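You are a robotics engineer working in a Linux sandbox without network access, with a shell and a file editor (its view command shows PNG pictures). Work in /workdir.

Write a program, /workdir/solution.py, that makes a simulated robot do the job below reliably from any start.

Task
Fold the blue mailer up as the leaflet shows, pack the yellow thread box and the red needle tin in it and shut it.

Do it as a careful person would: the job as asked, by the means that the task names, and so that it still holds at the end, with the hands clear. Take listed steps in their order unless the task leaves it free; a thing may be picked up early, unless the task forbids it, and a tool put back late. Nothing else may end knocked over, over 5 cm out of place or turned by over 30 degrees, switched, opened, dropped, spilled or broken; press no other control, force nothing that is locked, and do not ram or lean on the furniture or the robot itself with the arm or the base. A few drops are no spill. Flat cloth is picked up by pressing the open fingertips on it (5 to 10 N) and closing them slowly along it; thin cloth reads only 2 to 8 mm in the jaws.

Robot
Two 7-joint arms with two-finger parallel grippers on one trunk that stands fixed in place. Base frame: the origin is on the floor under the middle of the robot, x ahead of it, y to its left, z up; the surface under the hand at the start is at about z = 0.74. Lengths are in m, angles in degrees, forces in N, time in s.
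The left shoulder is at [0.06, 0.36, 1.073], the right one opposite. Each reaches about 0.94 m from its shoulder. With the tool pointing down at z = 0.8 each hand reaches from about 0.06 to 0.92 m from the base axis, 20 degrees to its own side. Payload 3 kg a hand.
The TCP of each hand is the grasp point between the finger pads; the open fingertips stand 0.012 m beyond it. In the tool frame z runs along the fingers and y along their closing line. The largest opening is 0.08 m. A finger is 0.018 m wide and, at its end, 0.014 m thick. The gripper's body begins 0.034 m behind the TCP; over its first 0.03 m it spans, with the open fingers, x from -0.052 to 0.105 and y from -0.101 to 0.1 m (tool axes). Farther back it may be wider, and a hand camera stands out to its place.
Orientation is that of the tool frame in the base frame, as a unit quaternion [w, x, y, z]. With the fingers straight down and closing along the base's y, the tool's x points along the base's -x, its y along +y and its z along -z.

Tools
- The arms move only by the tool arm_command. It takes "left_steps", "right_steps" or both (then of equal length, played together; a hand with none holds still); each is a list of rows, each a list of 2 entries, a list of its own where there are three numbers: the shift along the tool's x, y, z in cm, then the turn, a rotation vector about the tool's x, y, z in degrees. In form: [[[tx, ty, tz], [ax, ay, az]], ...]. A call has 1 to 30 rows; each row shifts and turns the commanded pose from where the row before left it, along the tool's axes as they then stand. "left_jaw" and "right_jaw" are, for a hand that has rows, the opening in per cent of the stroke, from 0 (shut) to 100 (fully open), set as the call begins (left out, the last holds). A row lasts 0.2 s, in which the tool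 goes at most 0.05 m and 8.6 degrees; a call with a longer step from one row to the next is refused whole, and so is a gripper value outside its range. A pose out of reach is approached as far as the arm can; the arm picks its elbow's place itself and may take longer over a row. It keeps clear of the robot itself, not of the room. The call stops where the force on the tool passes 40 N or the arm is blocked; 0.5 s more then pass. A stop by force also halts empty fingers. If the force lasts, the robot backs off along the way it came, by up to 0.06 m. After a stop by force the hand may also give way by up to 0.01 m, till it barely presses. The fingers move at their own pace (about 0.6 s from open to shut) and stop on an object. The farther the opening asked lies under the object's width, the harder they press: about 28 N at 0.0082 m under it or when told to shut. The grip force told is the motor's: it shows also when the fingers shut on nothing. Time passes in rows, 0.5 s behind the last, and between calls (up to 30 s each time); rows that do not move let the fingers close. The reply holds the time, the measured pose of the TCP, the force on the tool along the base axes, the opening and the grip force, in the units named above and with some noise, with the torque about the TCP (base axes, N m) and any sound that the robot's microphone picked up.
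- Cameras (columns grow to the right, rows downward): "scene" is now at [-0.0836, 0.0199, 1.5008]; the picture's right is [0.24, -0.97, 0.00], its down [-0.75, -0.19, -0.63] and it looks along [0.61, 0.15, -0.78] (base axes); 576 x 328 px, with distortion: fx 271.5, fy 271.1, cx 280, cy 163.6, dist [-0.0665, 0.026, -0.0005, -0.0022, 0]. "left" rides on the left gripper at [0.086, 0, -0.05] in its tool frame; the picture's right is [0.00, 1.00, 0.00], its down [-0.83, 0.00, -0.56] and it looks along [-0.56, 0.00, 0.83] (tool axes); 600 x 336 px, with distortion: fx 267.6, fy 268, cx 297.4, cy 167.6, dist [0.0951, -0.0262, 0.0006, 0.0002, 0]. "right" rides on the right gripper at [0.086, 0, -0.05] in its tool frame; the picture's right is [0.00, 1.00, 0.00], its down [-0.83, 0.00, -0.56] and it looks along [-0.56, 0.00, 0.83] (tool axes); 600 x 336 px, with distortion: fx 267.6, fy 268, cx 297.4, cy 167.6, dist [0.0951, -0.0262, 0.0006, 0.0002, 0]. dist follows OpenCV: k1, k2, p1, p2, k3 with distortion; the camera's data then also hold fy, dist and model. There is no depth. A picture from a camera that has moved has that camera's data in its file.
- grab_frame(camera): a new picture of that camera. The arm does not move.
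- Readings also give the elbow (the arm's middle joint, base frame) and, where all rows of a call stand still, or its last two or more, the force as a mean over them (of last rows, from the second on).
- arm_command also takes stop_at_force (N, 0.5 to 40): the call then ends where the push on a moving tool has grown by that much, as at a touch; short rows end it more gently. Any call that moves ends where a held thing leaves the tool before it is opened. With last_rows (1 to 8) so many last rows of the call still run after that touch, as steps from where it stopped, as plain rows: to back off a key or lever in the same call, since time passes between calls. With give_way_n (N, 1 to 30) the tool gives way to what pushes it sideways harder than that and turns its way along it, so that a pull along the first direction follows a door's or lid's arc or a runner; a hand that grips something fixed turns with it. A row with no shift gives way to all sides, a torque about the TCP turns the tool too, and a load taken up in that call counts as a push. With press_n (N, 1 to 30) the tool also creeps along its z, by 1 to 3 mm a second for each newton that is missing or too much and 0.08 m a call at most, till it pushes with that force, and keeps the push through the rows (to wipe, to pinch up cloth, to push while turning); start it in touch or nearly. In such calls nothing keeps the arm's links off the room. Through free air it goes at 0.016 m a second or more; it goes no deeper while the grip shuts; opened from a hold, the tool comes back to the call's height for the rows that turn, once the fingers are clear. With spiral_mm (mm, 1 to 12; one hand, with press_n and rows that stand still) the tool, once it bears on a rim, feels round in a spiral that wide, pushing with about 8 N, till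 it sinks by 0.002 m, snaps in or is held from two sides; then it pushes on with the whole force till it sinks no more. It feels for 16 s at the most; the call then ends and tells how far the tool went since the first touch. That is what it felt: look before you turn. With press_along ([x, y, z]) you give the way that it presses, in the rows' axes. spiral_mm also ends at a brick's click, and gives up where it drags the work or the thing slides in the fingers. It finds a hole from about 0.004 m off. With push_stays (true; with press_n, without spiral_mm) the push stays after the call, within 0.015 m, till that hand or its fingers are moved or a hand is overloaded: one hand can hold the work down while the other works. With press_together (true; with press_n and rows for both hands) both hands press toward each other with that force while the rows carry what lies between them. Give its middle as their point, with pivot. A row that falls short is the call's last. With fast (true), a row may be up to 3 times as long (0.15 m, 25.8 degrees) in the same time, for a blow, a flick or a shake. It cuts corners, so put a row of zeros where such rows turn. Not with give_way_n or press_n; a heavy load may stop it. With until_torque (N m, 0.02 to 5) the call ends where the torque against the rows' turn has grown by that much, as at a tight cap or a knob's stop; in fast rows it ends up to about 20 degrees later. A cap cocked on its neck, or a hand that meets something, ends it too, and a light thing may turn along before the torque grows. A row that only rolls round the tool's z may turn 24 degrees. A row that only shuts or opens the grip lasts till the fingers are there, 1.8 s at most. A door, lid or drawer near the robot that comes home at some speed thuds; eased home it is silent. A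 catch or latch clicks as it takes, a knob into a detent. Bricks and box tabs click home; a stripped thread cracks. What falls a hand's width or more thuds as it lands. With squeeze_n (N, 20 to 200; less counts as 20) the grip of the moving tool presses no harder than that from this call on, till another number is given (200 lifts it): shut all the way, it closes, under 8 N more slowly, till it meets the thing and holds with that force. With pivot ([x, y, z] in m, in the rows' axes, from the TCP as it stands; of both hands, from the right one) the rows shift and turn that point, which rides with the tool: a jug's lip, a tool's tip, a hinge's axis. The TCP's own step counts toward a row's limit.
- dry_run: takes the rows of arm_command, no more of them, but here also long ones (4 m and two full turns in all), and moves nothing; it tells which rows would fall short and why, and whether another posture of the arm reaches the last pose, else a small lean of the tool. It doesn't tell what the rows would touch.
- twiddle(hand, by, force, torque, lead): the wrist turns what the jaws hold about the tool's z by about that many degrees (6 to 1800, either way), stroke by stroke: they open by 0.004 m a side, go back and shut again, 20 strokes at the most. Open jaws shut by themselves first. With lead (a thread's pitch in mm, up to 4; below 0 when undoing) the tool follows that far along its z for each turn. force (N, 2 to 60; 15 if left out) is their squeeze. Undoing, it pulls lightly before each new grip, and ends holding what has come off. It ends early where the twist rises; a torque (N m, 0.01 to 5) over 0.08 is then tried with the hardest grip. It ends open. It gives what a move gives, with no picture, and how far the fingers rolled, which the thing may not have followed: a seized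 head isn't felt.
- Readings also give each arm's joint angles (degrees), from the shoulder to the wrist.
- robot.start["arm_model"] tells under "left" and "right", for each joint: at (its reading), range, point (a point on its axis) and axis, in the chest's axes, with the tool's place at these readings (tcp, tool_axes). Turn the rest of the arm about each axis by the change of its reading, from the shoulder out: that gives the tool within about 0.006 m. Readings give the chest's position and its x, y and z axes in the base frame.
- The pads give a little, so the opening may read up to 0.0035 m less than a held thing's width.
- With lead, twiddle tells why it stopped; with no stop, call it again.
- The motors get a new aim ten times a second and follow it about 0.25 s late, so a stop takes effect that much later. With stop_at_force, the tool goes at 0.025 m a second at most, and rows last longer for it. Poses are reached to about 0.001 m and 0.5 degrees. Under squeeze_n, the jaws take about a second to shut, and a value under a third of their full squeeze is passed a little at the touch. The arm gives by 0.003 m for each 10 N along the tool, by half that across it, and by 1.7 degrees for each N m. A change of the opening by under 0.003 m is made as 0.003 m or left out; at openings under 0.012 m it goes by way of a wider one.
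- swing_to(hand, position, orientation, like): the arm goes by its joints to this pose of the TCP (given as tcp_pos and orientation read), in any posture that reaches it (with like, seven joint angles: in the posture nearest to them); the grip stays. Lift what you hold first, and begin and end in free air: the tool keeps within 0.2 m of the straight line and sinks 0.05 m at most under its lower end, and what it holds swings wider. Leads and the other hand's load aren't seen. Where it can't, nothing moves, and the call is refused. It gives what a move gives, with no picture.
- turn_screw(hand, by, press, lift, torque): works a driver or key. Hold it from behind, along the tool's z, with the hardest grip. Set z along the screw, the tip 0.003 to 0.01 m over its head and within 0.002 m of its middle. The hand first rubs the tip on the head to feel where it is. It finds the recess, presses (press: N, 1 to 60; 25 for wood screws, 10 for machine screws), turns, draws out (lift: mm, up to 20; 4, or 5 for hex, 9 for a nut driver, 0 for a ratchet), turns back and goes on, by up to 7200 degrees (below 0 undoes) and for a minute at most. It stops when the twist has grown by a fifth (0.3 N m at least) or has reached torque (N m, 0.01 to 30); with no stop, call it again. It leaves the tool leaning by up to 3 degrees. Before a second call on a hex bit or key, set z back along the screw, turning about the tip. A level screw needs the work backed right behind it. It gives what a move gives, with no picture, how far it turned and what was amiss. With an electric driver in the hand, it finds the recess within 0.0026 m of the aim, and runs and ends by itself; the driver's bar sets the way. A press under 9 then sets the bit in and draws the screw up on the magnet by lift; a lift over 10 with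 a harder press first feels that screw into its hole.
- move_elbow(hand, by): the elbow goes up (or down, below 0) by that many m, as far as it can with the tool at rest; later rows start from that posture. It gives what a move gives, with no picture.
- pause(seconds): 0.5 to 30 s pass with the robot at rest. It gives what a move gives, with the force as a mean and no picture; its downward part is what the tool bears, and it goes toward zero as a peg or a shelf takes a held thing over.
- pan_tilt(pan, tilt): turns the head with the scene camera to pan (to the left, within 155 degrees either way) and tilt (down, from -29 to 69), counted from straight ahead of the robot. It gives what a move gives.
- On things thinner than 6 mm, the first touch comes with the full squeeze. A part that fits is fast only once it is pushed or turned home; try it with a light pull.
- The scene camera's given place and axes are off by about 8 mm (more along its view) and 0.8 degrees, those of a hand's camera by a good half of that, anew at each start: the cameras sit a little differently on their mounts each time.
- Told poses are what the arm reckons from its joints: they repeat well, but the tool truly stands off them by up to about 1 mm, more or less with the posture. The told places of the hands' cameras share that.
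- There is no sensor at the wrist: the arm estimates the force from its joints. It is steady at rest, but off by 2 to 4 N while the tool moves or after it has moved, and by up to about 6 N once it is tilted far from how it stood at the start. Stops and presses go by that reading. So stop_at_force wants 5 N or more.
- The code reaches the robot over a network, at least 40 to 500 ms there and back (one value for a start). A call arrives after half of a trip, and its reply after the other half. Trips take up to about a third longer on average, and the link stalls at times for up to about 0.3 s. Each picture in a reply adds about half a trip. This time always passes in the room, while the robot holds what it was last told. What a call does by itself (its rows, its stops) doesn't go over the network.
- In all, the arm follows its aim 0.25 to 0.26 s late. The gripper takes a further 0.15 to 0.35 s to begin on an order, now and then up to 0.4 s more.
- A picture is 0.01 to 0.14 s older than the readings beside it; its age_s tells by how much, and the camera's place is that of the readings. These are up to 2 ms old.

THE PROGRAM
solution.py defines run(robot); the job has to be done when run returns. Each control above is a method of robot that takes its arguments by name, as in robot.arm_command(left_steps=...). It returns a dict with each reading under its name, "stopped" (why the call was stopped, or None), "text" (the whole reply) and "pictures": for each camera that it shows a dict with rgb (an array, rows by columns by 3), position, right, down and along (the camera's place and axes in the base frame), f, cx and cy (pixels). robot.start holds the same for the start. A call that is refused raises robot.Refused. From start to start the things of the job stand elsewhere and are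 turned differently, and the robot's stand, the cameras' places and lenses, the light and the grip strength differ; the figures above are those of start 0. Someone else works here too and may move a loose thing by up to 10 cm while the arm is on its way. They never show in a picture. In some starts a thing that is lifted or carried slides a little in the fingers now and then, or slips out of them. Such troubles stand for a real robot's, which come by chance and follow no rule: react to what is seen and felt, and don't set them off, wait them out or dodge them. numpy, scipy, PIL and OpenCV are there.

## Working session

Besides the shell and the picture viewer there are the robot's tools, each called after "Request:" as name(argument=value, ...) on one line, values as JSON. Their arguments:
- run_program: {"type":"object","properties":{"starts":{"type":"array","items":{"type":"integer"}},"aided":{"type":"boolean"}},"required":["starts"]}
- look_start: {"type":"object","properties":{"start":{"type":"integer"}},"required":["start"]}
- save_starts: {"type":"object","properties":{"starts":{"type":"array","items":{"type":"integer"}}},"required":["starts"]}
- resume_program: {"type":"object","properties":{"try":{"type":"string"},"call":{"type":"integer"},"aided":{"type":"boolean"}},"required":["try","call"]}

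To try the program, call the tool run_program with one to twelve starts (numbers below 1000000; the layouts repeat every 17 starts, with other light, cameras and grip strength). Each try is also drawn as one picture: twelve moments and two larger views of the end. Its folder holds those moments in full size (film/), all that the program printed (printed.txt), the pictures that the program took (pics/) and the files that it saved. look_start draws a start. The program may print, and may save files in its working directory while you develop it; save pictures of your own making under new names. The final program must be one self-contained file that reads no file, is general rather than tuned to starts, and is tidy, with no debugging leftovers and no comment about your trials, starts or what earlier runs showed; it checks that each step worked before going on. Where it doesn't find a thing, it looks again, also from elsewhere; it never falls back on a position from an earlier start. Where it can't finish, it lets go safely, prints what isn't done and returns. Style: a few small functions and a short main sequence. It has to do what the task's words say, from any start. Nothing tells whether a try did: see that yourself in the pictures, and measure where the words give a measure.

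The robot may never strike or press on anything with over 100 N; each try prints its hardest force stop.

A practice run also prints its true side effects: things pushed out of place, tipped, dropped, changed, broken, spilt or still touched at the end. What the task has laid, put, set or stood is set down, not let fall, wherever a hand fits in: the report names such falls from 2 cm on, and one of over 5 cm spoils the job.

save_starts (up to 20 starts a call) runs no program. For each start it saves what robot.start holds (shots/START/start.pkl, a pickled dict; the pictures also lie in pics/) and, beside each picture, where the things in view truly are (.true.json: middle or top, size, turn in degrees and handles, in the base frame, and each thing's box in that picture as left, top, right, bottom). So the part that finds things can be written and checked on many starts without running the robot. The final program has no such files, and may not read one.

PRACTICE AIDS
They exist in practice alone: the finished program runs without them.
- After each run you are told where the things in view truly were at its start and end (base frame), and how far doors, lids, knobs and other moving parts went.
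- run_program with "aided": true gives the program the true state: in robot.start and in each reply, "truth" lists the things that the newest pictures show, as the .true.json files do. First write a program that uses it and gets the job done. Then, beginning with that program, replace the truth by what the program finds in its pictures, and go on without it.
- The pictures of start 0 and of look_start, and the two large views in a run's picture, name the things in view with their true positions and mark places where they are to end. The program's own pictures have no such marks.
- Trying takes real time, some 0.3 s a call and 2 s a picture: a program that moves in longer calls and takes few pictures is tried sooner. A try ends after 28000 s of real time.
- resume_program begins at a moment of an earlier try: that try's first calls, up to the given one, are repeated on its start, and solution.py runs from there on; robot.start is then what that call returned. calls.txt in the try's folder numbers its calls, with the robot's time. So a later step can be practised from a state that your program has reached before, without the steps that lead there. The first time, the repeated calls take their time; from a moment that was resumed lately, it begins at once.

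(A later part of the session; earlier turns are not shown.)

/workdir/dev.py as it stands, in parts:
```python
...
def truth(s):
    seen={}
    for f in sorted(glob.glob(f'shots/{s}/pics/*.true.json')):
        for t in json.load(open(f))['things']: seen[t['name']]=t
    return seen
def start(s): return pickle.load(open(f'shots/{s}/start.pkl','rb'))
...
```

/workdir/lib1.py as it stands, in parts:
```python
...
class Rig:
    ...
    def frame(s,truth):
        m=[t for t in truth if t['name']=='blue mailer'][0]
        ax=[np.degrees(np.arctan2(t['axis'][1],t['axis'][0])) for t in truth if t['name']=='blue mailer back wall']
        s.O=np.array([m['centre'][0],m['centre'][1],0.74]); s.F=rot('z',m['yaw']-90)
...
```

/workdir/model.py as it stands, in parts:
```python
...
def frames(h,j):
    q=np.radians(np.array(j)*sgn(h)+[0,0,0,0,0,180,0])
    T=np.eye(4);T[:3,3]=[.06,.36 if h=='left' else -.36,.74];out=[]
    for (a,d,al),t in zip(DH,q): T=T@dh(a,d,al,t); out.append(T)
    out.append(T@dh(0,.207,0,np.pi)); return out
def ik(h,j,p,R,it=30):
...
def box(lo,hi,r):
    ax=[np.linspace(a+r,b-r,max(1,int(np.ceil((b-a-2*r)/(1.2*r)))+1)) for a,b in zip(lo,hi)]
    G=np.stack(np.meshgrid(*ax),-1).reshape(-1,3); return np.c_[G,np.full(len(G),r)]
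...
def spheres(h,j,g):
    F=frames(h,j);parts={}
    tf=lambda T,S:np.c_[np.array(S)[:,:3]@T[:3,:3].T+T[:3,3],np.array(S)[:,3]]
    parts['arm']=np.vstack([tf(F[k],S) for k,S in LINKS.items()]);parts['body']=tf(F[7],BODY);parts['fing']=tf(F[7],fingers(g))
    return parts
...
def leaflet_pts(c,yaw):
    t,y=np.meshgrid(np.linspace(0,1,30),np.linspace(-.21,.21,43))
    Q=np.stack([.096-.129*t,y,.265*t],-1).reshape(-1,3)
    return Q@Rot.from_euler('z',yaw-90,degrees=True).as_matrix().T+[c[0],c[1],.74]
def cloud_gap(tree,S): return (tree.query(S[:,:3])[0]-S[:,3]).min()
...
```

```bash
cd /workdir
cat > core.py <<'E'
import numpy as np
import cv2
from scipy.spatial.transform import Rotation

HANDS = ("left", "right")
TABLE = 740.0                      # lengths are in mm and angles in degrees throughout
FINGERTIP = 12.0                   # how far the fingertips stand beyond the TCP
CAMERA_FROM = {"left": -85.0, "right": 60.0}   # the wrist turns the camera from this azimuth on


def turn(axis, degrees):
    return Rotation.from_rotvec(np.radians(degrees) * np.array(axis, float)).as_matrix()


def spin(degrees):
    return turn((0, 0, 1), degrees)


def cos(degrees):
    return np.cos(np.radians(degrees))


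def sin(degrees):
    return np.sin(np.radians(degrees))


def tool(camera, lean=0.0, toward=0.0):
    """Fingers down, the camera at one azimuth, the wrist leaning toward another."""
    return turn((-sin(toward), cos(toward), 0), lean) @ spin(camera) @ np.diag([1.0, -1.0, -1.0])


def lean_and_roll(hand, axes):
    """Splits an orientation into a lean vector and a camera azimuth within the wrist's range."""
    axis = np.cross((0, 0, -1), axes[:, 2])
    lean = axis * np.degrees(np.arctan2(np.linalg.norm(axis), -axes[2, 2])) / max(np.linalg.norm(axis), 1e-9)
    x = turn(lean, -1) @ axes[:, 0]
    roll = (np.degrees(np.arctan2(x[1], x[0])) - CAMERA_FROM[hand]) % 360 + CAMERA_FROM[hand]
    return np.array([lean[0], lean[1], roll])


class Frame:
    """A place on the table with a heading."""

    def __init__(self, x=0.0, y=0.0, yaw=0.0):
        self.x, self.y, self.yaw = x, y, yaw
        self.origin, self.axes = np.array([x, y, TABLE]), spin(yaw)

    def world(self, points):
        return np.asarray(points, float) @ self.axes.T + self.origin

    def local(self, points):
        return (np.asarray(points, float) - self.origin) @ self.axes

    def pose(self, tip, axes):
        return self.world(tip), self.axes @ axes


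class Arms:
    """Moves the fingertips through poses (point, axes) given in the base frame."""

    def __init__(self, robot):
        self.robot, self.state, self.heard = robot, robot.start, ""
        self.aim = {hand: self.measured(hand) for hand in HANDS}

    def measured(self, hand):
        w, x, y, z = self.state[hand + "_orientation"]
        axes = Rotation.from_quat([x, y, z, w]).as_matrix()
        return 1000 * np.array(self.state[hand + "_tcp_pos"]) + FINGERTIP * axes[:, 2], axes

    def force(self, hand):
        return np.array(self.state[hand + "_wrist_force"])

    def gap(self, hand):
        return 1000 * self.state[hand + "_finger_gap"]

    def waypoints(self, ways, step):
        """Cuts the hands' ways into rows of equal number."""
        now = {h: np.r_[self.aim[h][0], lean_and_roll(h, self.aim[h][1])] for h in ways}
        rows = {h: [] for h in ways}
        for i in range(max(map(len, ways.values()))):
            goal = {h: way[min(i, len(way) - 1)] for h, way in ways.items()}
            goal = {h: np.r_[tip, lean_and_roll(h, axes)] for h, (tip, axes) in goal.items()}
            change = [goal[h] - now[h] for h in ways]
            count = max(max(np.linalg.norm(d[:3]) / step, np.linalg.norm(d[3:]) / min(7.5, step)) for d in change)
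            for h in ways:
                for q in np.linspace(now[h], goal[h], int(count) + 2)[1:]:
                    rows[h].append((q[:3], turn((q[3], q[4], 0), 1) @ tool(q[5])))
            now = goal
        return rows

    def move(self, step=45.0, jaws=None, **ways):
        """Plays the ways of one or both hands; step is mm a row. False if the robot stopped."""
        options = {key: ways.pop(key) for key in list(ways) if key not in HANDS}
        options.update({hand + "_jaw": gap / 0.8 for hand, gap in (jaws or {}).items()})
        rows = self.waypoints(ways, step)
        for first in range(0, len(next(iter(rows.values()))), 30):
            steps = {hand + "_steps": [self.row(hand, pose) for pose in poses[first:first + 30]]
                     for hand, poses in rows.items()}
            self.state = self.robot.arm_command(**steps, **options)
            self.heard += self.state["text"]
            if self.state["stopped"]:
                self.aim.update({hand: self.measured(hand) for hand in rows})
                return False
        return True

    def row(self, hand, pose):
        (tip, axes), (new_tip, new_axes) = self.aim[hand], pose
        self.aim[hand] = pose
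        shift = new_tip - FINGERTIP * new_axes[:, 2] - tip + FINGERTIP * axes[:, 2]
        return [(shift @ axes / 10).tolist(), np.degrees(Rotation.from_matrix(axes.T @ new_axes).as_rotvec()).tolist()]

    def go(self, hand, way, step=45.0, gap=None, **options):
        return self.move(step, None if gap is None else {hand: gap}, **{hand: way}, **options)

    def grip(self, hand, gap):
        self.go(hand, [self.aim[hand]] * 6, gap=gap)
        return self.gap(hand)

    def shifted(self, hand, by):
        return self.aim[hand][0] + by, self.aim[hand][1]

    def at_height(self, hand, height):
        tip, axes = self.aim[hand]
        return np.array([tip[0], tip[1], TABLE + height]), axes


# ---------------------------------------------------------------- the mailer's die-cut shape
# Mailer frame: u toward the front wall, v across, z up from the table.

def both_halves(half):
    return half + [(u, -v) for u, v in half[::-1]]


def panels():
    """name: (parent, a point on the crease, the way out from it, outline), parents first."""
    notch = [(123.5 - 10.5 * sin(a), 10.5 * cos(a)) for a in (0, 30, 60)]
    corner = [(-282 - 18 * sin(a), 64 + 18 * cos(a)) for a in (0, 30, 60, 90)]
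    shape = {
        "base": (None, (0, 0), (1, 0), both_halves([(-61.5, 98), (61.5, 98)])),
        "front": ("base", (61.5, 0), (1, 0), both_halves([(61.5, 95), (123.5, 95)] + notch)),
        "back": ("base", (-61.5, 0), (-1, 0), both_halves([(-61.5, 95), (-124.6, 95)])),
        "lid": ("back", (-124.6, 0), (-1, 0), both_halves([(-124.6, 87), (-244, 87)])),
        "tuck": ("lid", (-244, 0), (-1, 0), both_halves([(-244, 82)] + corner)),
    }
    ear = [(64, 95), (64.5, 148), (67, 151.5), (106, 151.5), (119, 127), (121.5, 95)]
    wing = [(-126, 87), (-126.5, 92), (-133, 106), (-142, 116), (-157, 127), (-178, 140), (-218.5, 140), (-237, 87)]
    sides = {
        "front ear": ("front", 95, ear),
        "back ear": ("back", 95, [(-u - 0.5, v) for u, v in ear]),
        "wing": ("lid", 87, wing),
        "outer": ("base", 98.2, [(-62.5, 98.2), (-62.5, 161.3), (62.5, 161.3), (62.5, 98.2)]),
        "top": ("outer", 161.3, [(-58.5, 161.3), (-58.5, 168), (58.5, 168), (58.5, 161.3)]),
        "inner": ("top", 168, [(-58.5, 168), (-57, 229), (57, 229), (58.5, 168)]),
    }
    for name, (parent, crease, outline) in sides.items():
        for side in (1, -1):
            shape[name, side] = ((parent, side) if parent in sides else parent, (0, side * crease), (0, side),
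                                 [(u, side * v) for u, v in outline])
    return shape


PANELS = panels()


def placed_panels(angles):
    """name: (axes, offset) that take a panel from the flat blank to where these folds put it."""
    placed = {None: (np.eye(3), np.zeros(3))}
    for name, (parent, point, out, _) in PANELS.items():
        crease, fold = np.array([*point, 1.5]), turn((out[1], -out[0], 0), angles.get(name, 0.0))
        axes, offset = placed[parent]
        placed[name] = axes @ fold, offset + axes @ (crease - fold @ crease)
    return placed
E
cat > devlog.py <<'E'

# ---- dev logging
np.set_printoptions(precision=1,suppress=True,linewidth=220)
LOG=open('log.txt','w')
def log(*a): print(*a,file=LOG,flush=True)
SHORT={'front wall':'F','back wall':'B','lid':'Lid','tuck flap':'Tuck','left front ear':'fe-','right front ear':'fe+','left back ear':'be-','right back ear':'be+','left outer wall':'O-','left wall top':'T-','left inner wall':'I-','right outer wall':'O+','right wall top':'T+','right inner wall':'I+','left lid wing':'W-','right lid wing':'W+'}
class Spy:
    def __init__(s,robot):
        s.r=robot; s.start=robot.start; s.Refused=robot.Refused; s.n=0; s.frame=Frame(); s.verbose=True; s.angles={}
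        if 'left_tcp_pos' not in s.start: s.start=robot.pause(seconds=0.5); s.n+=1
    def __getattr__(s,name):
        def call(**k):
            r=getattr(s.r,name)(**k); s.n+=1
            if name=='arm_command' and s.verbose:
                o=f'{s.n:3d} {r["time_s"]:4.0f}s'
                for h in HANDS:
                    if h+'_steps' in k or np.linalg.norm(r[h+'_wrist_force'])>6:
                        w,x,y,z=r[h+'_orientation']; A=Rotation.from_quat([x,y,z,w]).as_matrix()
                        tip=s.frame.local(1000*np.array(r[h+'_tcp_pos'])+12*A[:,2])
                        f=np.array(r[h+'_wrist_force'])@s.frame.axes
                        o+=f" {h[0].upper()} {tip[0]:.1f},{tip[1]:.1f},{tip[2]:.1f} f{f[0]:.0f},{f[1]:.0f},{f[2]:.0f} g{r[h+'_finger_gap']*1000:.1f}"
                ex=[l for l in r['text'].split('\n') if l.split(':')[0] not in r and 'joints allow' not in l and l.strip()]
                ex+=[f'{a}={b}' for a,b in r.items() if 'sound' in a or 'hear' in a or 'micro' in a]
                log(o,*ex,('STOP '+r['stopped']) if r['stopped'] else '')
            return r
        return call
    def true(s,*cams,tag=''):
        for c in cams or ('scene',):
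            r=s.grab_frame(camera=c)
            if 'pictures' in r: cv2.imwrite(f's{s.n:03d}_{c}.png',r['pictures'][c]['rgb'][...,::-1])
        T={t['name']:t for t in r.get('truth',[])}; s.things=T
        ang={SHORT[k[12:]]:t['now'] for k,t in T.items() if 'now' in t and k[12:] in SHORT}
        m=T.get('blue mailer'); f=None; pose=''
        if m:
            f=Frame(m['centre'][0]*1000,m['centre'][1]*1000,m['yaw']-90)
            pose=f"{s.frame.local(np.array(m['centre'])*1000)} dyaw {(f.yaw-s.frame.yaw+180)%360-180:.0f} tilt {m['tilt']}"
        log(f'{s.n:3d} TRUE {tag}',pose,' '.join(f'{k}={ang[k]:.0f}' for k in SHORT.values() if k in ang and abs(ang[k])>1.5))
        return f
E
cat > fake.py <<'E'
"""Runs a program on the kinematic stand-in and reports clearances per stage."""
import numpy as np, sys, cv2
from scipy.spatial.transform import Rotation as Rot
from scipy.spatial import cKDTree
import model as M, dev, core
_pts={}
def panel_pts(name):
    if name not in _pts:
        poly=np.array(core.PANELS[name][3],np.float32); lo,hi=poly.min(0),poly.max(0)
        G=[(u,v) for u in np.linspace(lo[0],hi[0],int((hi[0]-lo[0])/5)+2) for v in np.linspace(lo[1],hi[1],int((hi[1]-lo[1])/5)+2) if cv2.pointPolygonTest(poly,(float(u),float(v)),True)>-.5]
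        _pts[name]=np.c_[G,np.full(len(G),1.5)]
    return _pts[name]
def box_cloud(frame,angles,skip=()):
    pl=core.placed_panels(angles)
    return np.vstack([frame.world(panel_pts(n)@pl[n][0].T+pl[n][1]) for n in core.PANELS if n not in skip])/1000
LEAF={1:([.37,.18],90),9:([.34,.18],90)}
class Fake:
    class Refused(Exception): pass
    def __init__(s,n):
        s.start=dev.start(n); s.T=dev.truth(n); s.j={h:np.array(s.start[h+'_joint angles']) for h in core.HANDS}
        s.cmd={h:(M.frames(h,s.j[h])[-1][:3,3],M.frames(h,s.j[h])[-1][:3,:3]) for h in core.HANDS}
        s.g={h:.08 for h in core.HANDS}; L=s.T.get('mailer leaflet'); s.L=(L['centre'],L['yaw']) if L else LEAF[n]
        s.leaf=cKDTree(M.leaflet_pts(*s.L)); s.res={}; s.stage='start'; s.t=0; s.box=None; s.sph={h:M.spheres(h,s.j[h],.08) for h in core.HANDS}
    def note(s,k,v):
        d=s.res.setdefault(s.stage,{}); d[k]=min(d.get(k,1e9),v)
    def set_box(s,frame,angles,skip=()): s.box=cKDTree(box_cloud(frame,angles,skip))
    def arm_command(s,**k):
        hs=[h for h in core.HANDS if h+'_steps' in k]; N=len(k[hs[0]+'_steps']); assert N<=30
        for h in hs:
            if h+'_jaw' in k: s.g[h]=k[h+'_jaw']*.0008; assert 0<=k[h+'_jaw']<=100
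        for i in range(N):
            for h in hs:
                t,a=k[h+'_steps'][i]; assert np.linalg.norm(t)<=5 and np.linalg.norm(a)<=8.6,(t,a)
                p,R=s.cmd[h]; s.cmd[h]=(p+R@np.array(t)/100,R@Rot.from_rotvec(np.radians(a)).as_matrix())
                s.j[h],e=M.ik(h,s.j[h],*s.cmd[h]); S=s.sph[h]=M.spheres(h,s.j[h],s.g[h]); H=h[0].upper()
                s.note(H+'err',-e*1000); s.note(H+'lim',np.minimum(s.j[h]-M.LO,M.HI-s.j[h]).min()); s.note(H+'j4',s.j[h][3])
                big=np.vstack([S['arm'],S['body']])
                s.note(H+'leaf',1000*M.cloud_gap(s.leaf,np.vstack([big,S['fing']]))); s.note(H+'tab',1000*((big[:,2]-big[:,3]).min()-.74))
                if s.box: s.note(H+'box',1000*M.cloud_gap(s.box,big))
            s.note('hands',1000*M.gap(*[np.vstack([s.sph[h]['arm'],s.sph[h]['body'],s.sph[h]['fing'][::6]]) for h in core.HANDS]))
        s.t+=N*.2+.8; return s.reply()
    def reply(s):
        r={'stopped':None,'text':'','time_s':s.t}
        for h in core.HANDS:
            p,R=s.cmd[h]; q=Rot.from_matrix(R).as_quat()
            r.update({h+'_tcp_pos':list(p),h+'_orientation':[q[3],*q[:3]],h+'_wrist_force':[0,0,0],h+'_finger_gap':s.g[h],h+'_joint angles':list(s.j[h])})
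        return r
    def pause(s,**k): return s.reply()
    def pan_tilt(s,**k): return s.reply()
    def grab_frame(s,**k): return {}
LIMS={'err':-1,'lim':10,'j4':42,'leaf':35,'tab':12,'box':10,'hands':25}
def summary(results,all=False):
    stages=list(dict.fromkeys(st for r in results.values() for st in r))
    for st in stages:
        o=[]
        for k in dict.fromkeys(k for r in results.values() for k in r.get(st,{})):
            v,n=min((r[st][k],n) for n,r in results.items() if k in r.get(st,{}))
            if all or v<LIMS[k if k=='hands' else k[1:]]: o.append(f'{k}={v:.0f}(s{n})')
        print(f'{st:14s}',*o)
E
cat > stages.py <<'E'

SIDE = {"right": 1, "left": -1}      # the side of the mailer that each hand works on, its front toward the robot
OTHER = {"right": "left", "left": "right"}
OVER = 118.0
THICK = 13.5


def stage(arms, name, box=None, angles=None, skip=()):
    r = arms.robot
    log('==', name)
    if box is not None:
        r.frame = box
    if hasattr(r.r, 'set_box'):
        r.r.stage = name
        if angles is not None:
            r.r.set_box(box, angles, skip)
        else:
            r.r.box = None


def sweep(start, end, step=5.0):
    return np.linspace(start, end, int(abs(end - start) / step) + 2)


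def travel(arms, height, jaws=None, **goals):
    """Straight up to a height, across, and down to the goal."""
    ways = {}
    for hand, (tip, axes) in goals.items():
        top = max(height + TABLE, tip[2])
        ways[hand] = [arms.at_height(hand, max(height, arms.aim[hand][0][2] - TABLE)), (np.r_[tip[:2], top], axes), (tip, axes)]
    return arms.move(jaws=jaws, **ways)


def press(arms, hand, box, u, v, axes, depth=9.0, height=120):
    travel(arms, height, {hand: 80}, **{hand: box.pose((u, v, 20), axes)})
    arms.go(hand, [box.pose((u, v, 6 - depth), axes)], step=7)


def slide_blank(arms, box, goal):
    axes = tool(200)
    travel(arms, 200, {"right": 80}, right=box.pose((0, 0, 20), axes))
    arms.go("right", [box.pose((0, 0, 0), axes)], step=6)
    arms.go("right", [goal.pose((0, 0, 0), axes)], step=6)
    arms.go("right", [goal.pose((0, 0, 20), axes)], step=10)


def raise_front(arms, box):
    axes, v = tool(270), -45
    travel(arms, 120, {"right": 0}, right=box.pose((146, v, 20), axes))
    press(arms, "left", box, -25, 55, tool(135, 22, 135), height=200)
    arms.go("right", [box.pose((146, v, 0), axes), box.pose((135, v, 0), axes)], step=5)
    way = []
    for a in sweep(0, OVER):
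        r = np.interp(a, (0, 65, 90), (60, 60, 50))
        way.append(box.pose((61.5 + r * cos(a) + THICK + 1.5 * sin(a), v, r * sin(a) - np.interp(a, (0, 65, 90), (0, 2, 0))), axes))
    arms.go("right", way, step=7)
    arms.go("right", way[-2:-9:-1] + [box.pose((100, v, 60), axes), box.pose((100, v, 100), axes)], step=15)


def raise_back(arms, box):
    axes, v = tool(270), 30
    press(arms, "left", box, 0, 205, tool(90, 18, 90), height=110)
    travel(arms, 120, {"right": 0}, right=box.pose((-322, v, 20), axes))
    arms.go("right", [box.pose((-322, v, 0), axes), box.pose((-312, v, 0), axes)], step=5)
    way = []
    for a in sweep(0, OVER + 15, 2.5):
        r = np.interp(a, (0, 10, 25, 70, 90), (237, 235.5, 233, 232, 222))
        way.append(box.pose((-61.5 - r * cos(a) - THICK - 1.5 * sin(a), v, r * sin(a)), axes))
    for k in (5, 14, 28, 37, 99):
        arms.go("right", way[:k], step=14)
        arms.robot.true()
        way = way[k:] if False else way
        break
    arms.go("right", way[5:14], step=14); arms.robot.true()
    arms.go("right", way[14:36], step=14); arms.robot.true()
    arms.go("right", way[36:], step=14); arms.robot.true()
    arms.go("right", way[-3:-24:-3] + [box.pose((-120, v, 230), axes)], step=35)


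def turn_round(arms, box, away, goal):
    """Takes the mailer by its upright tuck flap and slides it round, its front toward the robot."""
    axes, tip = tool(270), (-61.5, 0, 215)
    travel(arms, 270, {"right": 80}, right=box.pose(tip, axes))
    arms.grip("right", 0)
    way = [Frame(away.x, away.y, yaw).pose(tip, axes) for yaw in sweep(box.yaw, goal.yaw, 7)]
    arms.go("right", way + [goal.pose(tip, axes)], step=15)
    arms.grip("right", 80)
    arms.go("right", [arms.at_height("right", 270)])
E
echo ok
```

```text
ok
```

```bash
cd /workdir; python3 - <<'E'
s=open('stages.py').read()
a=s.index("    for k in (5, 14"); b=s.index('    arms.go("right", way[5:14]')
s=s[:a]+'    arms.go("right", way[:5], step=8); arms.robot.true()\n'+s[b:]
s+='''

def leaning(side, camera, forward, outward):
    return tool(side * camera, np.hypot(forward, outward), np.degrees(np.arctan2(side * outward, forward)))


def hold_front(arms, hand, box):
    side = SIDE[hand]
    axes = leaning(side, 90, 0, 22)
    travel(arms, 130, {hand: 50}, **{hand: box.pose((75, side * 85, 100), axes)})
    arms.go(hand, [box.pose((61.5, side * 72, 75), axes), box.pose((61.5, side * 65, 38), axes)], step=15)
    return arms.grip(hand, 0)


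def let_go(arms, hand, box):
    side = SIDE[hand]
    arms.grip(hand, 40)
    axes = leaning(side, 90, 0, 22)
    arms.go(hand, [box.pose((61.5, side * 75, 80), axes), box.pose((70, side * 200, 130), axes)], step=30)


def ear_pose(box, side, end, angle, axes):
    """Where the shut fingers stand behind the ear of the front (1) or back (-1) wall at this angle."""
    along, normal = np.array([-end * sin(angle), side * cos(angle), 0]), np.array([end * cos(angle), side * sin(angle), 0])
    half = 8 * abs(normal @ axes[:, 0]) + THICK * abs(normal @ axes[:, 1])
    return box.pose(np.array([end * 61.5, side * 95, 36]) + 44 * along + (1.5 + half) * normal, axes)


def fold_front_ear(arms, hand, box):
    side = SIDE[hand]
    axes = leaning(side, 0, 15, 0)
    way = [ear_pose(box, side, 1, a, axes) for a in sweep(-20, OVER, 10)]
    travel(arms, 130, {hand: 0}, **{hand: way[0]})
    arms.go(hand, way, step=10)
    arms.robot.true()
    arms.go(hand, way[-2:-6:-1], step=15)
    arms.go(hand, [arms.at_height(hand, 85)])


def fold_back_ear(arms, hand, box):
    side = SIDE[hand]
    way = [ear_pose(box, side, -1, a, leaning(side, np.interp(a, (0, 50, 100), (140, 85, 0)), np.interp(a, (40, 95), (0, 20)),
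                                              np.interp(a, (50, 100), (28, 0)))) for a in sweep(-20, OVER, 5)]
    axes = leaning(side, 140, 0, 28)
    arms.go(hand, [box.pose((0, side * 220, 85), leaning(side, 0, 15, 0)), box.pose((-40, side * 220, 85), axes), box.pose((-95, side * 180, 45), axes), way[0]])
    arms.go(hand, way, step=10)
    arms.robot.true()
    arms.go(hand, [box.pose((-8, side * 118, 38), leaning(side, 0, 20, 0))], step=15)
    arms.go(hand, [arms.at_height(hand, 85)])


def raise_side(arms, hand, box):
    side = SIDE[hand]
    axes = leaning(side, 0, 0, 0)
    travel(arms, 85, {hand: 0}, **{hand: box.pose((0, side * 253, 20), axes)})
    arms.go(hand, [box.pose((0, side * 253, 0), axes), box.pose((0, side * 241, 0), axes)], step=5)
    way = []
    for a in sweep(0, 90, 3):
        r = np.interp(a, (0, 10, 25, 70, 88), (129.3, 128.5, 127, 126, 114))
        way.append(box.pose((np.interp(a, (30, 80), (0, 5)), side * (98.2 + r * cos(a) + THICK + 1.5 * sin(a)), r * sin(a)),
                            leaning(side, 0, np.interp(a, (40, 85), (0, 18)), 0)))
    arms.go(hand, way[:8], step=8); arms.robot.true()
    arms.go(hand, way[8:], step=9); arms.robot.true()


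def roll_side(arms, hand, box):
    side, gap = SIDE[hand], 48
    axes = leaning(side, 0, 18, 0)
    arms.go(hand, [box.pose((5, side * (99.7 + THICK + gap / 2), 116), axes)], step=15)
    arms.grip(hand, gap)
    way = []
    for b in sweep(0, 140, 8):
        r = 46 if b <= 90 else 46 - THICK
        v = 98.2 - 6.7 * sin(b / 2) - r * sin(b) + 1.5 * cos(b) + gap / 2 + (THICK if b <= 90 else 0)
        way.append(box.pose((5, side * v, 64.6 + 6.7 * cos(b / 2) + r * cos(b) + 1.5 * sin(b) + 2), axes))
    arms.go(hand, way[:12], step=8); arms.robot.true()
    arms.go(hand, way[12:], step=8); arms.robot.true()
    arms.go(hand, [box.pose((5, side * 95, 35), axes)], step=4, gap=30); arms.robot.true()
    arms.grip(hand, 0); arms.robot.true()
    arms.grip(hand, 40); arms.robot.true()
    arms.go(hand, [arms.at_height(hand, 100)]); arms.robot.true(hand, 'scene')


def run(robot):
    robot = Spy(robot)
    arms = Arms(robot)
    fake = hasattr(robot.r, 'set_box')
    def look(guess):
        if fake: return guess
        f = robot.true(tag='look')
        return f or guess
    if fake:
        m = robot.r.T['blue mailer']
    else:
        m = [t for t in (robot.start.get('truth') or robot.grab_frame(camera='scene')['truth']) if t['name'] == 'blue mailer'][0]
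    box = Frame(m['centre'][0] * 1000, m['centre'][1] * 1000, m['yaw'] - 90)
    first = box
    goal = Frame(min(max(box.x, 620), 660), box.y + 5, -5)
    stage(arms, 'slide', box)
    travel(arms, 320, left=((620, 300, 1060), tool(135)))
    slide_blank(arms, box, goal)
    box = look(goal)
    stage(arms, 'front', box)
    raise_front(arms, box)
    box = look(box)
    A = {'front': 90}
    stage(arms, 'back', box, A, ('base', 'back', 'lid', 'tuck'))
    raise_back(arms, box)
    arms.go('left', [arms.at_height('left', 60), box.pose((40, 400, 220), tool(90, 18, 90))], step=30)
    box = look(box)
    stage(arms, 'turn', box)
    goal = Frame(max(box.x, first.x - 20), first.y + 5, -180)
    turn_round(arms, box, Frame(box.x, first.y - 55), goal)
    box = look(goal)
    A['back'] = 90
    stage(arms, 'to hold', box, A)
    arms.go('right', [box.pose((40, 200, 270), leaning(1, 0, 15, 0))])
    for hand in ('right', 'left'):
        side = SIDE[hand]
        stage(arms, 'hold ' + hand, box, A)
        hold_front(arms, OTHER[hand], box)
        box = look(box)
        stage(arms, 'fe ' + hand, box, A, [('front ear', side)])
        fold_front_ear(arms, hand, box)
        A['front ear', side] = 90
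        stage(arms, 'be ' + hand, box, A, [('back ear', side)])
        fold_back_ear(arms, hand, box)
        A['back ear', side] = 90
        if hand == 'right':
            let_go(arms, 'left', box)
    for hand in ('left', 'right'):
        side = SIDE[hand]
        if hand == 'right':
            stage(arms, 'hold2', box, A)
            let_go(arms, 'right', box)
            hold_front(arms, 'left', box)
        box = look(box)
        stage(arms, 'side ' + hand, box, A)
        raise_side(arms, hand, box)
        A['outer', side] = A['top', side] = A['inner', side] = 90
        stage(arms, 'roll ' + hand, box, A)
        roll_side(arms, hand, box)
    let_go(arms, 'left', box)
    look(box)
'''
open('stages.py','w').write(s)
E
cat > check.py <<'E'
import sys,runpy,os,fake
from multiprocessing import Pool
def one(n):
    f=fake.Fake(n); runpy.run_path('solution.py')['run'](f); return n,f.res,f.t
if __name__=='__main__':
    S=[int(a) for a in sys.argv[1:] if a.isdigit()] or [0,4,5,7,10,12,13]
    with Pool(2) as p: R=p.map(one,S)
    fake.summary({n:r for n,r,t in R},'all' in sys.argv); print('time',R[0][2])
E
cat core.py devlog.py stages.py > solution.py; export OMP_NUM_THREADS=1; time python3 check.py
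```

```text
slide         
front          hands=-17(s7) Lleaf=14(s12)
back           Lleaf=31(s12) hands=23(s7) Rerr=-54(s10) Rlim=0(s10) Rleaf=-37(s7)
turn           Rlim=6(s0)
to hold       
hold right    
fe right       hands=17(s7)
be right       Rlim=0(s7) Rbox=-5(s13) hands=17(s7) Lleaf=31(s13)
hold left     
fe left        Lleaf=-7(s13) hands=15(s7)
be left        Lerr=-12(s10) Lj4=27(s7) Lleaf=-51(s10) Lbox=-5(s13)
side left      hands=17(s7)
roll left      Lleaf=30(s10) Lbox=9(s12) hands=3(s7)
hold2          hands=5(s7) Lbox=10(s12)
side right     Rbox=5(s7)
roll right     Rbox=10(s13) hands=17(s7) Lleaf=31(s13) Lbox=10(s12)
time 231.39999999999986
real	2m22.375s
user	3m34.846s
sys	0m28.968s
```

```bash
cd /workdir; ls -la; cat core.py
```

```text
total 120
drwxr-xr-x  6 agent agent  4096 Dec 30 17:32 .
drwxr-xr-x 22 root  root   4096 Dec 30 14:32 ..
-rw-r--r--  1 agent agent   367 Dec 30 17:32 check.py
-rw-r--r--  1 agent agent  7414 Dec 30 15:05 core.py
-rw-r--r--  1 agent agent  2028 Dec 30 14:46 dev.py
-rw-r--r--  1 agent agent  2543 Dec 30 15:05 devlog.py
-rw-r--r--  1 agent agent  1298 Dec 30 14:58 exp.py
-rw-r--r--  1 agent agent  3648 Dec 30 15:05 fake.py
-rw-r--r--  1 agent agent  1495 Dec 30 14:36 lib0.py
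-rw-r--r--  1 agent agent  4456 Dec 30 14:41 lib1.py
-rw-r--r--  1 agent agent  4000 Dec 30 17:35 log.txt
-rw-r--r--  1 agent agent  1038 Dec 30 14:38 main_explore.py
-rw-r--r--  1 agent agent  3653 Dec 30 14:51 model.py
drwxr-xr-x  2 agent agent  4096 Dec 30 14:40 pics
drwxr-xr-x  9 agent agent  4096 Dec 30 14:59 runs
-rw-r--r--  1 agent agent   741 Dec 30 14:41 sheet.py
drwxr-xr-x 19 agent agent  4096 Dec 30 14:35 shots
-rw-r--r--  1 agent agent 19535 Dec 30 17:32 solution.py
-rw-r--r--  1 agent agent  9578 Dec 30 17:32 stages.py
drwxr-xr-x  3 agent agent  4096 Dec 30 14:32 start0
-rw-r--r--  1 agent agent   287 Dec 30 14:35 tools_show.py
import numpy as np
import cv2
from scipy.spatial.transform import Rotation

HANDS = ("left", "right")
TABLE = 740.0                      # lengths are in mm and angles in degrees throughout
FINGERTIP = 12.0                   # how far the fingertips stand beyond the TCP
CAMERA_FROM = {"left": -85.0, "right": 60.0}   # the wrist turns the camera from this azimuth on


def turn(axis, degrees):
    return Rotation.from_rotvec(np.radians(degrees) * np.array(axis, float)).as_matrix()


def spin(degrees):
    return turn((0, 0, 1), degrees)


def cos(degrees):
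    return np.cos(np.radians(degrees))


def sin(degrees):
    return np.sin(np.radians(degrees))


def tool(camera, lean=0.0, toward=0.0):
    """Fingers down, the camera at one azimuth, the wrist leaning toward another."""
    return turn((-sin(toward), cos(toward), 0), lean) @ spin(camera) @ np.diag([1.0, -1.0, -1.0])


def lean_and_roll(hand, axes):
    """Splits an orientation into a lean vector and a camera azimuth within the wrist's range."""
    axis = np.cross((0, 0, -1), axes[:, 2])
    lean = axis * np.degrees(np.arctan2(np.linalg.norm(axis), -axes[2, 2])) / max(np.linalg.norm(axis), 1e-9)
    x = turn(lean, -1) @ axes[:, 0]
    roll = (np.degrees(np.arctan2(x[1], x[0])) - CAMERA_FROM[hand]) % 360 + CAMERA_FROM[hand]
    return np.array([lean[0], lean[1], roll])


class Frame:
    """A place on the table with a heading."""

    def __init__(self, x=0.0, y=0.0, yaw=0.0):
        self.x, self.y, self.yaw = x, y, yaw
        self.origin, self.axes = np.array([x, y, TABLE]), spin(yaw)

    def world(self, points):
        return np.asarray(points, float) @ self.axes.T + self.origin

    def local(self, points):
        return (np.asarray(points, float) - self.origin) @ self.axes

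    def pose(self, tip, axes):
        return self.world(tip), self.axes @ axes


class Arms:
    """Moves the fingertips through poses (point, axes) given in the base frame."""

    def __init__(self, robot):
        self.robot, self.state, self.heard = robot, robot.start, ""
        self.aim = {hand: self.measured(hand) for hand in HANDS}

    def measured(self, hand):
        w, x, y, z = self.state[hand + "_orientation"]
        axes = Rotation.from_quat([x, y, z, w]).as_matrix()
        return 1000 * np.array(self.state[hand + "_tcp_pos"]) + FINGERTIP * axes[:, 2], axes

    def force(self, hand):
        return np.array(self.state[hand + "_wrist_force"])

    def gap(self, hand):
        return 1000 * self.state[hand + "_finger_gap"]

    def waypoints(self, ways, step):
        """Cuts the hands' ways into rows of equal number."""
        now = {h: np.r_[self.aim[h][0], lean_and_roll(h, self.aim[h][1])] for h in ways}
        rows = {h: [] for h in ways}
        for i in range(max(map(len, ways.values()))):
            goal = {h: way[min(i, len(way) - 1)] for h, way in ways.items()}
            goal = {h: np.r_[tip, lean_and_roll(h, axes)] for h, (tip, axes) in goal.items()}
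            change = [goal[h] - now[h] for h in ways]
            count = max(max(np.linalg.norm(d[:3]) / step, np.linalg.norm(d[3:]) / min(7.5, step)) for d in change)
            for h in ways:
                for q in np.linspace(now[h], goal[h], int(count) + 2)[1:]:
                    rows[h].append((q[:3], turn((q[3], q[4], 0), 1) @ tool(q[5])))
            now = goal
        return rows

    def move(self, step=45.0, jaws=None, **ways):
        """Plays the ways of one or both hands; step is mm a row. False if the robot stopped."""
        options = {key: ways.pop(key) for key in list(ways) if key not in HANDS}
        options.update({hand + "_jaw": gap / 0.8 for hand, gap in (jaws or {}).items()})
        rows = self.waypoints(ways, step)
        for first in range(0, len(next(iter(rows.values()))), 30):
            steps = {hand + "_steps": [self.row(hand, pose) for pose in poses[first:first + 30]]
                     for hand, poses in rows.items()}
            self.state = self.robot.arm_command(**steps, **options)
            self.heard += self.state["text"]
            if self.state["stopped"]:
                self.aim.update({hand: self.measured(hand) for hand in rows})
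                return False
        return True

    def row(self, hand, pose):
        (tip, axes), (new_tip, new_axes) = self.aim[hand], pose
        self.aim[hand] = pose
        shift = new_tip - FINGERTIP * new_axes[:, 2] - tip + FINGERTIP * axes[:, 2]
        return [(shift @ axes / 10).tolist(), np.degrees(Rotation.from_matrix(axes.T @ new_axes).as_rotvec()).tolist()]

    def go(self, hand, way, step=45.0, gap=None, **options):
        return self.move(step, None if gap is None else {hand: gap}, **{hand: way}, **options)

    def grip(self, hand, gap):
        self.go(hand, [self.aim[hand]] * 6, gap=gap)
        return self.gap(hand)

    def shifted(self, hand, by):
        return self.aim[hand][0] + by, self.aim[hand][1]

    def at_height(self, hand, height):
        tip, axes = self.aim[hand]
        return np.array([tip[0], tip[1], TABLE + height]), axes


# ---------------------------------------------------------------- the mailer's die-cut shape
# Mailer frame: u toward the front wall, v across, z up from the table.

def both_halves(half):
    return half + [(u, -v) for u, v in half[::-1]]


def panels():
    """name: (parent, a point on the crease, the way out from it, outline), parents first."""
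    notch = [(123.5 - 10.5 * sin(a), 10.5 * cos(a)) for a in (0, 30, 60)]
    corner = [(-282 - 18 * sin(a), 64 + 18 * cos(a)) for a in (0, 30, 60, 90)]
    shape = {
        "base": (None, (0, 0), (1, 0), both_halves([(-61.5, 98), (61.5, 98)])),
        "front": ("base", (61.5, 0), (1, 0), both_halves([(61.5, 95), (123.5, 95)] + notch)),
        "back": ("base", (-61.5, 0), (-1, 0), both_halves([(-61.5, 95), (-124.6, 95)])),
        "lid": ("back", (-124.6, 0), (-1, 0), both_halves([(-124.6, 87), (-244, 87)])),
        "tuck": ("lid", (-244, 0), (-1, 0), both_halves([(-244, 82)] + corner)),
    }
    ear = [(64, 95), (64.5, 148), (67, 151.5), (106, 151.5), (119, 127), (121.5, 95)]
    wing = [(-126, 87), (-126.5, 92), (-133, 106), (-142, 116), (-157, 127), (-178, 140), (-218.5, 140), (-237, 87)]
    sides = {
        "front ear": ("front", 95, ear),
        "back ear": ("back", 95, [(-u - 0.5, v) for u, v in ear]),
        "wing": ("lid", 87, wing),
        "outer": ("base", 98.2, [(-62.5, 98.2), (-62.5, 161.3), (62.5, 161.3), (62.5, 98.2)]),
        "top": ("outer", 161.3, [(-58.5, 161.3), (-58.5, 168), (58.5, 168), (58.5, 161.3)]),
        "inner": ("top", 168, [(-58.5, 168), (-57, 229), (57, 229), (58.5, 168)]),
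    }
    for name, (parent, crease, outline) in sides.items():
        for side in (1, -1):
            shape[name, side] = ((parent, side) if parent in sides else parent, (0, side * crease), (0, side),
                                 [(u, side * v) for u, v in outline])
    return shape


PANELS = panels()


def placed_panels(angles):
    """name: (axes, offset) that take a panel from the flat blank to where these folds put it."""
    placed = {None: (np.eye(3), np.zeros(3))}
    for name, (parent, point, out, _) in PANELS.items():
        crease, fold = np.array([*point, 1.5]), turn((out[1], -out[0], 0), angles.get(name, 0.0))
        axes, offset = placed[parent]
        placed[name] = axes @ fold, offset + axes @ (crease - fold @ crease)
    return placed
```

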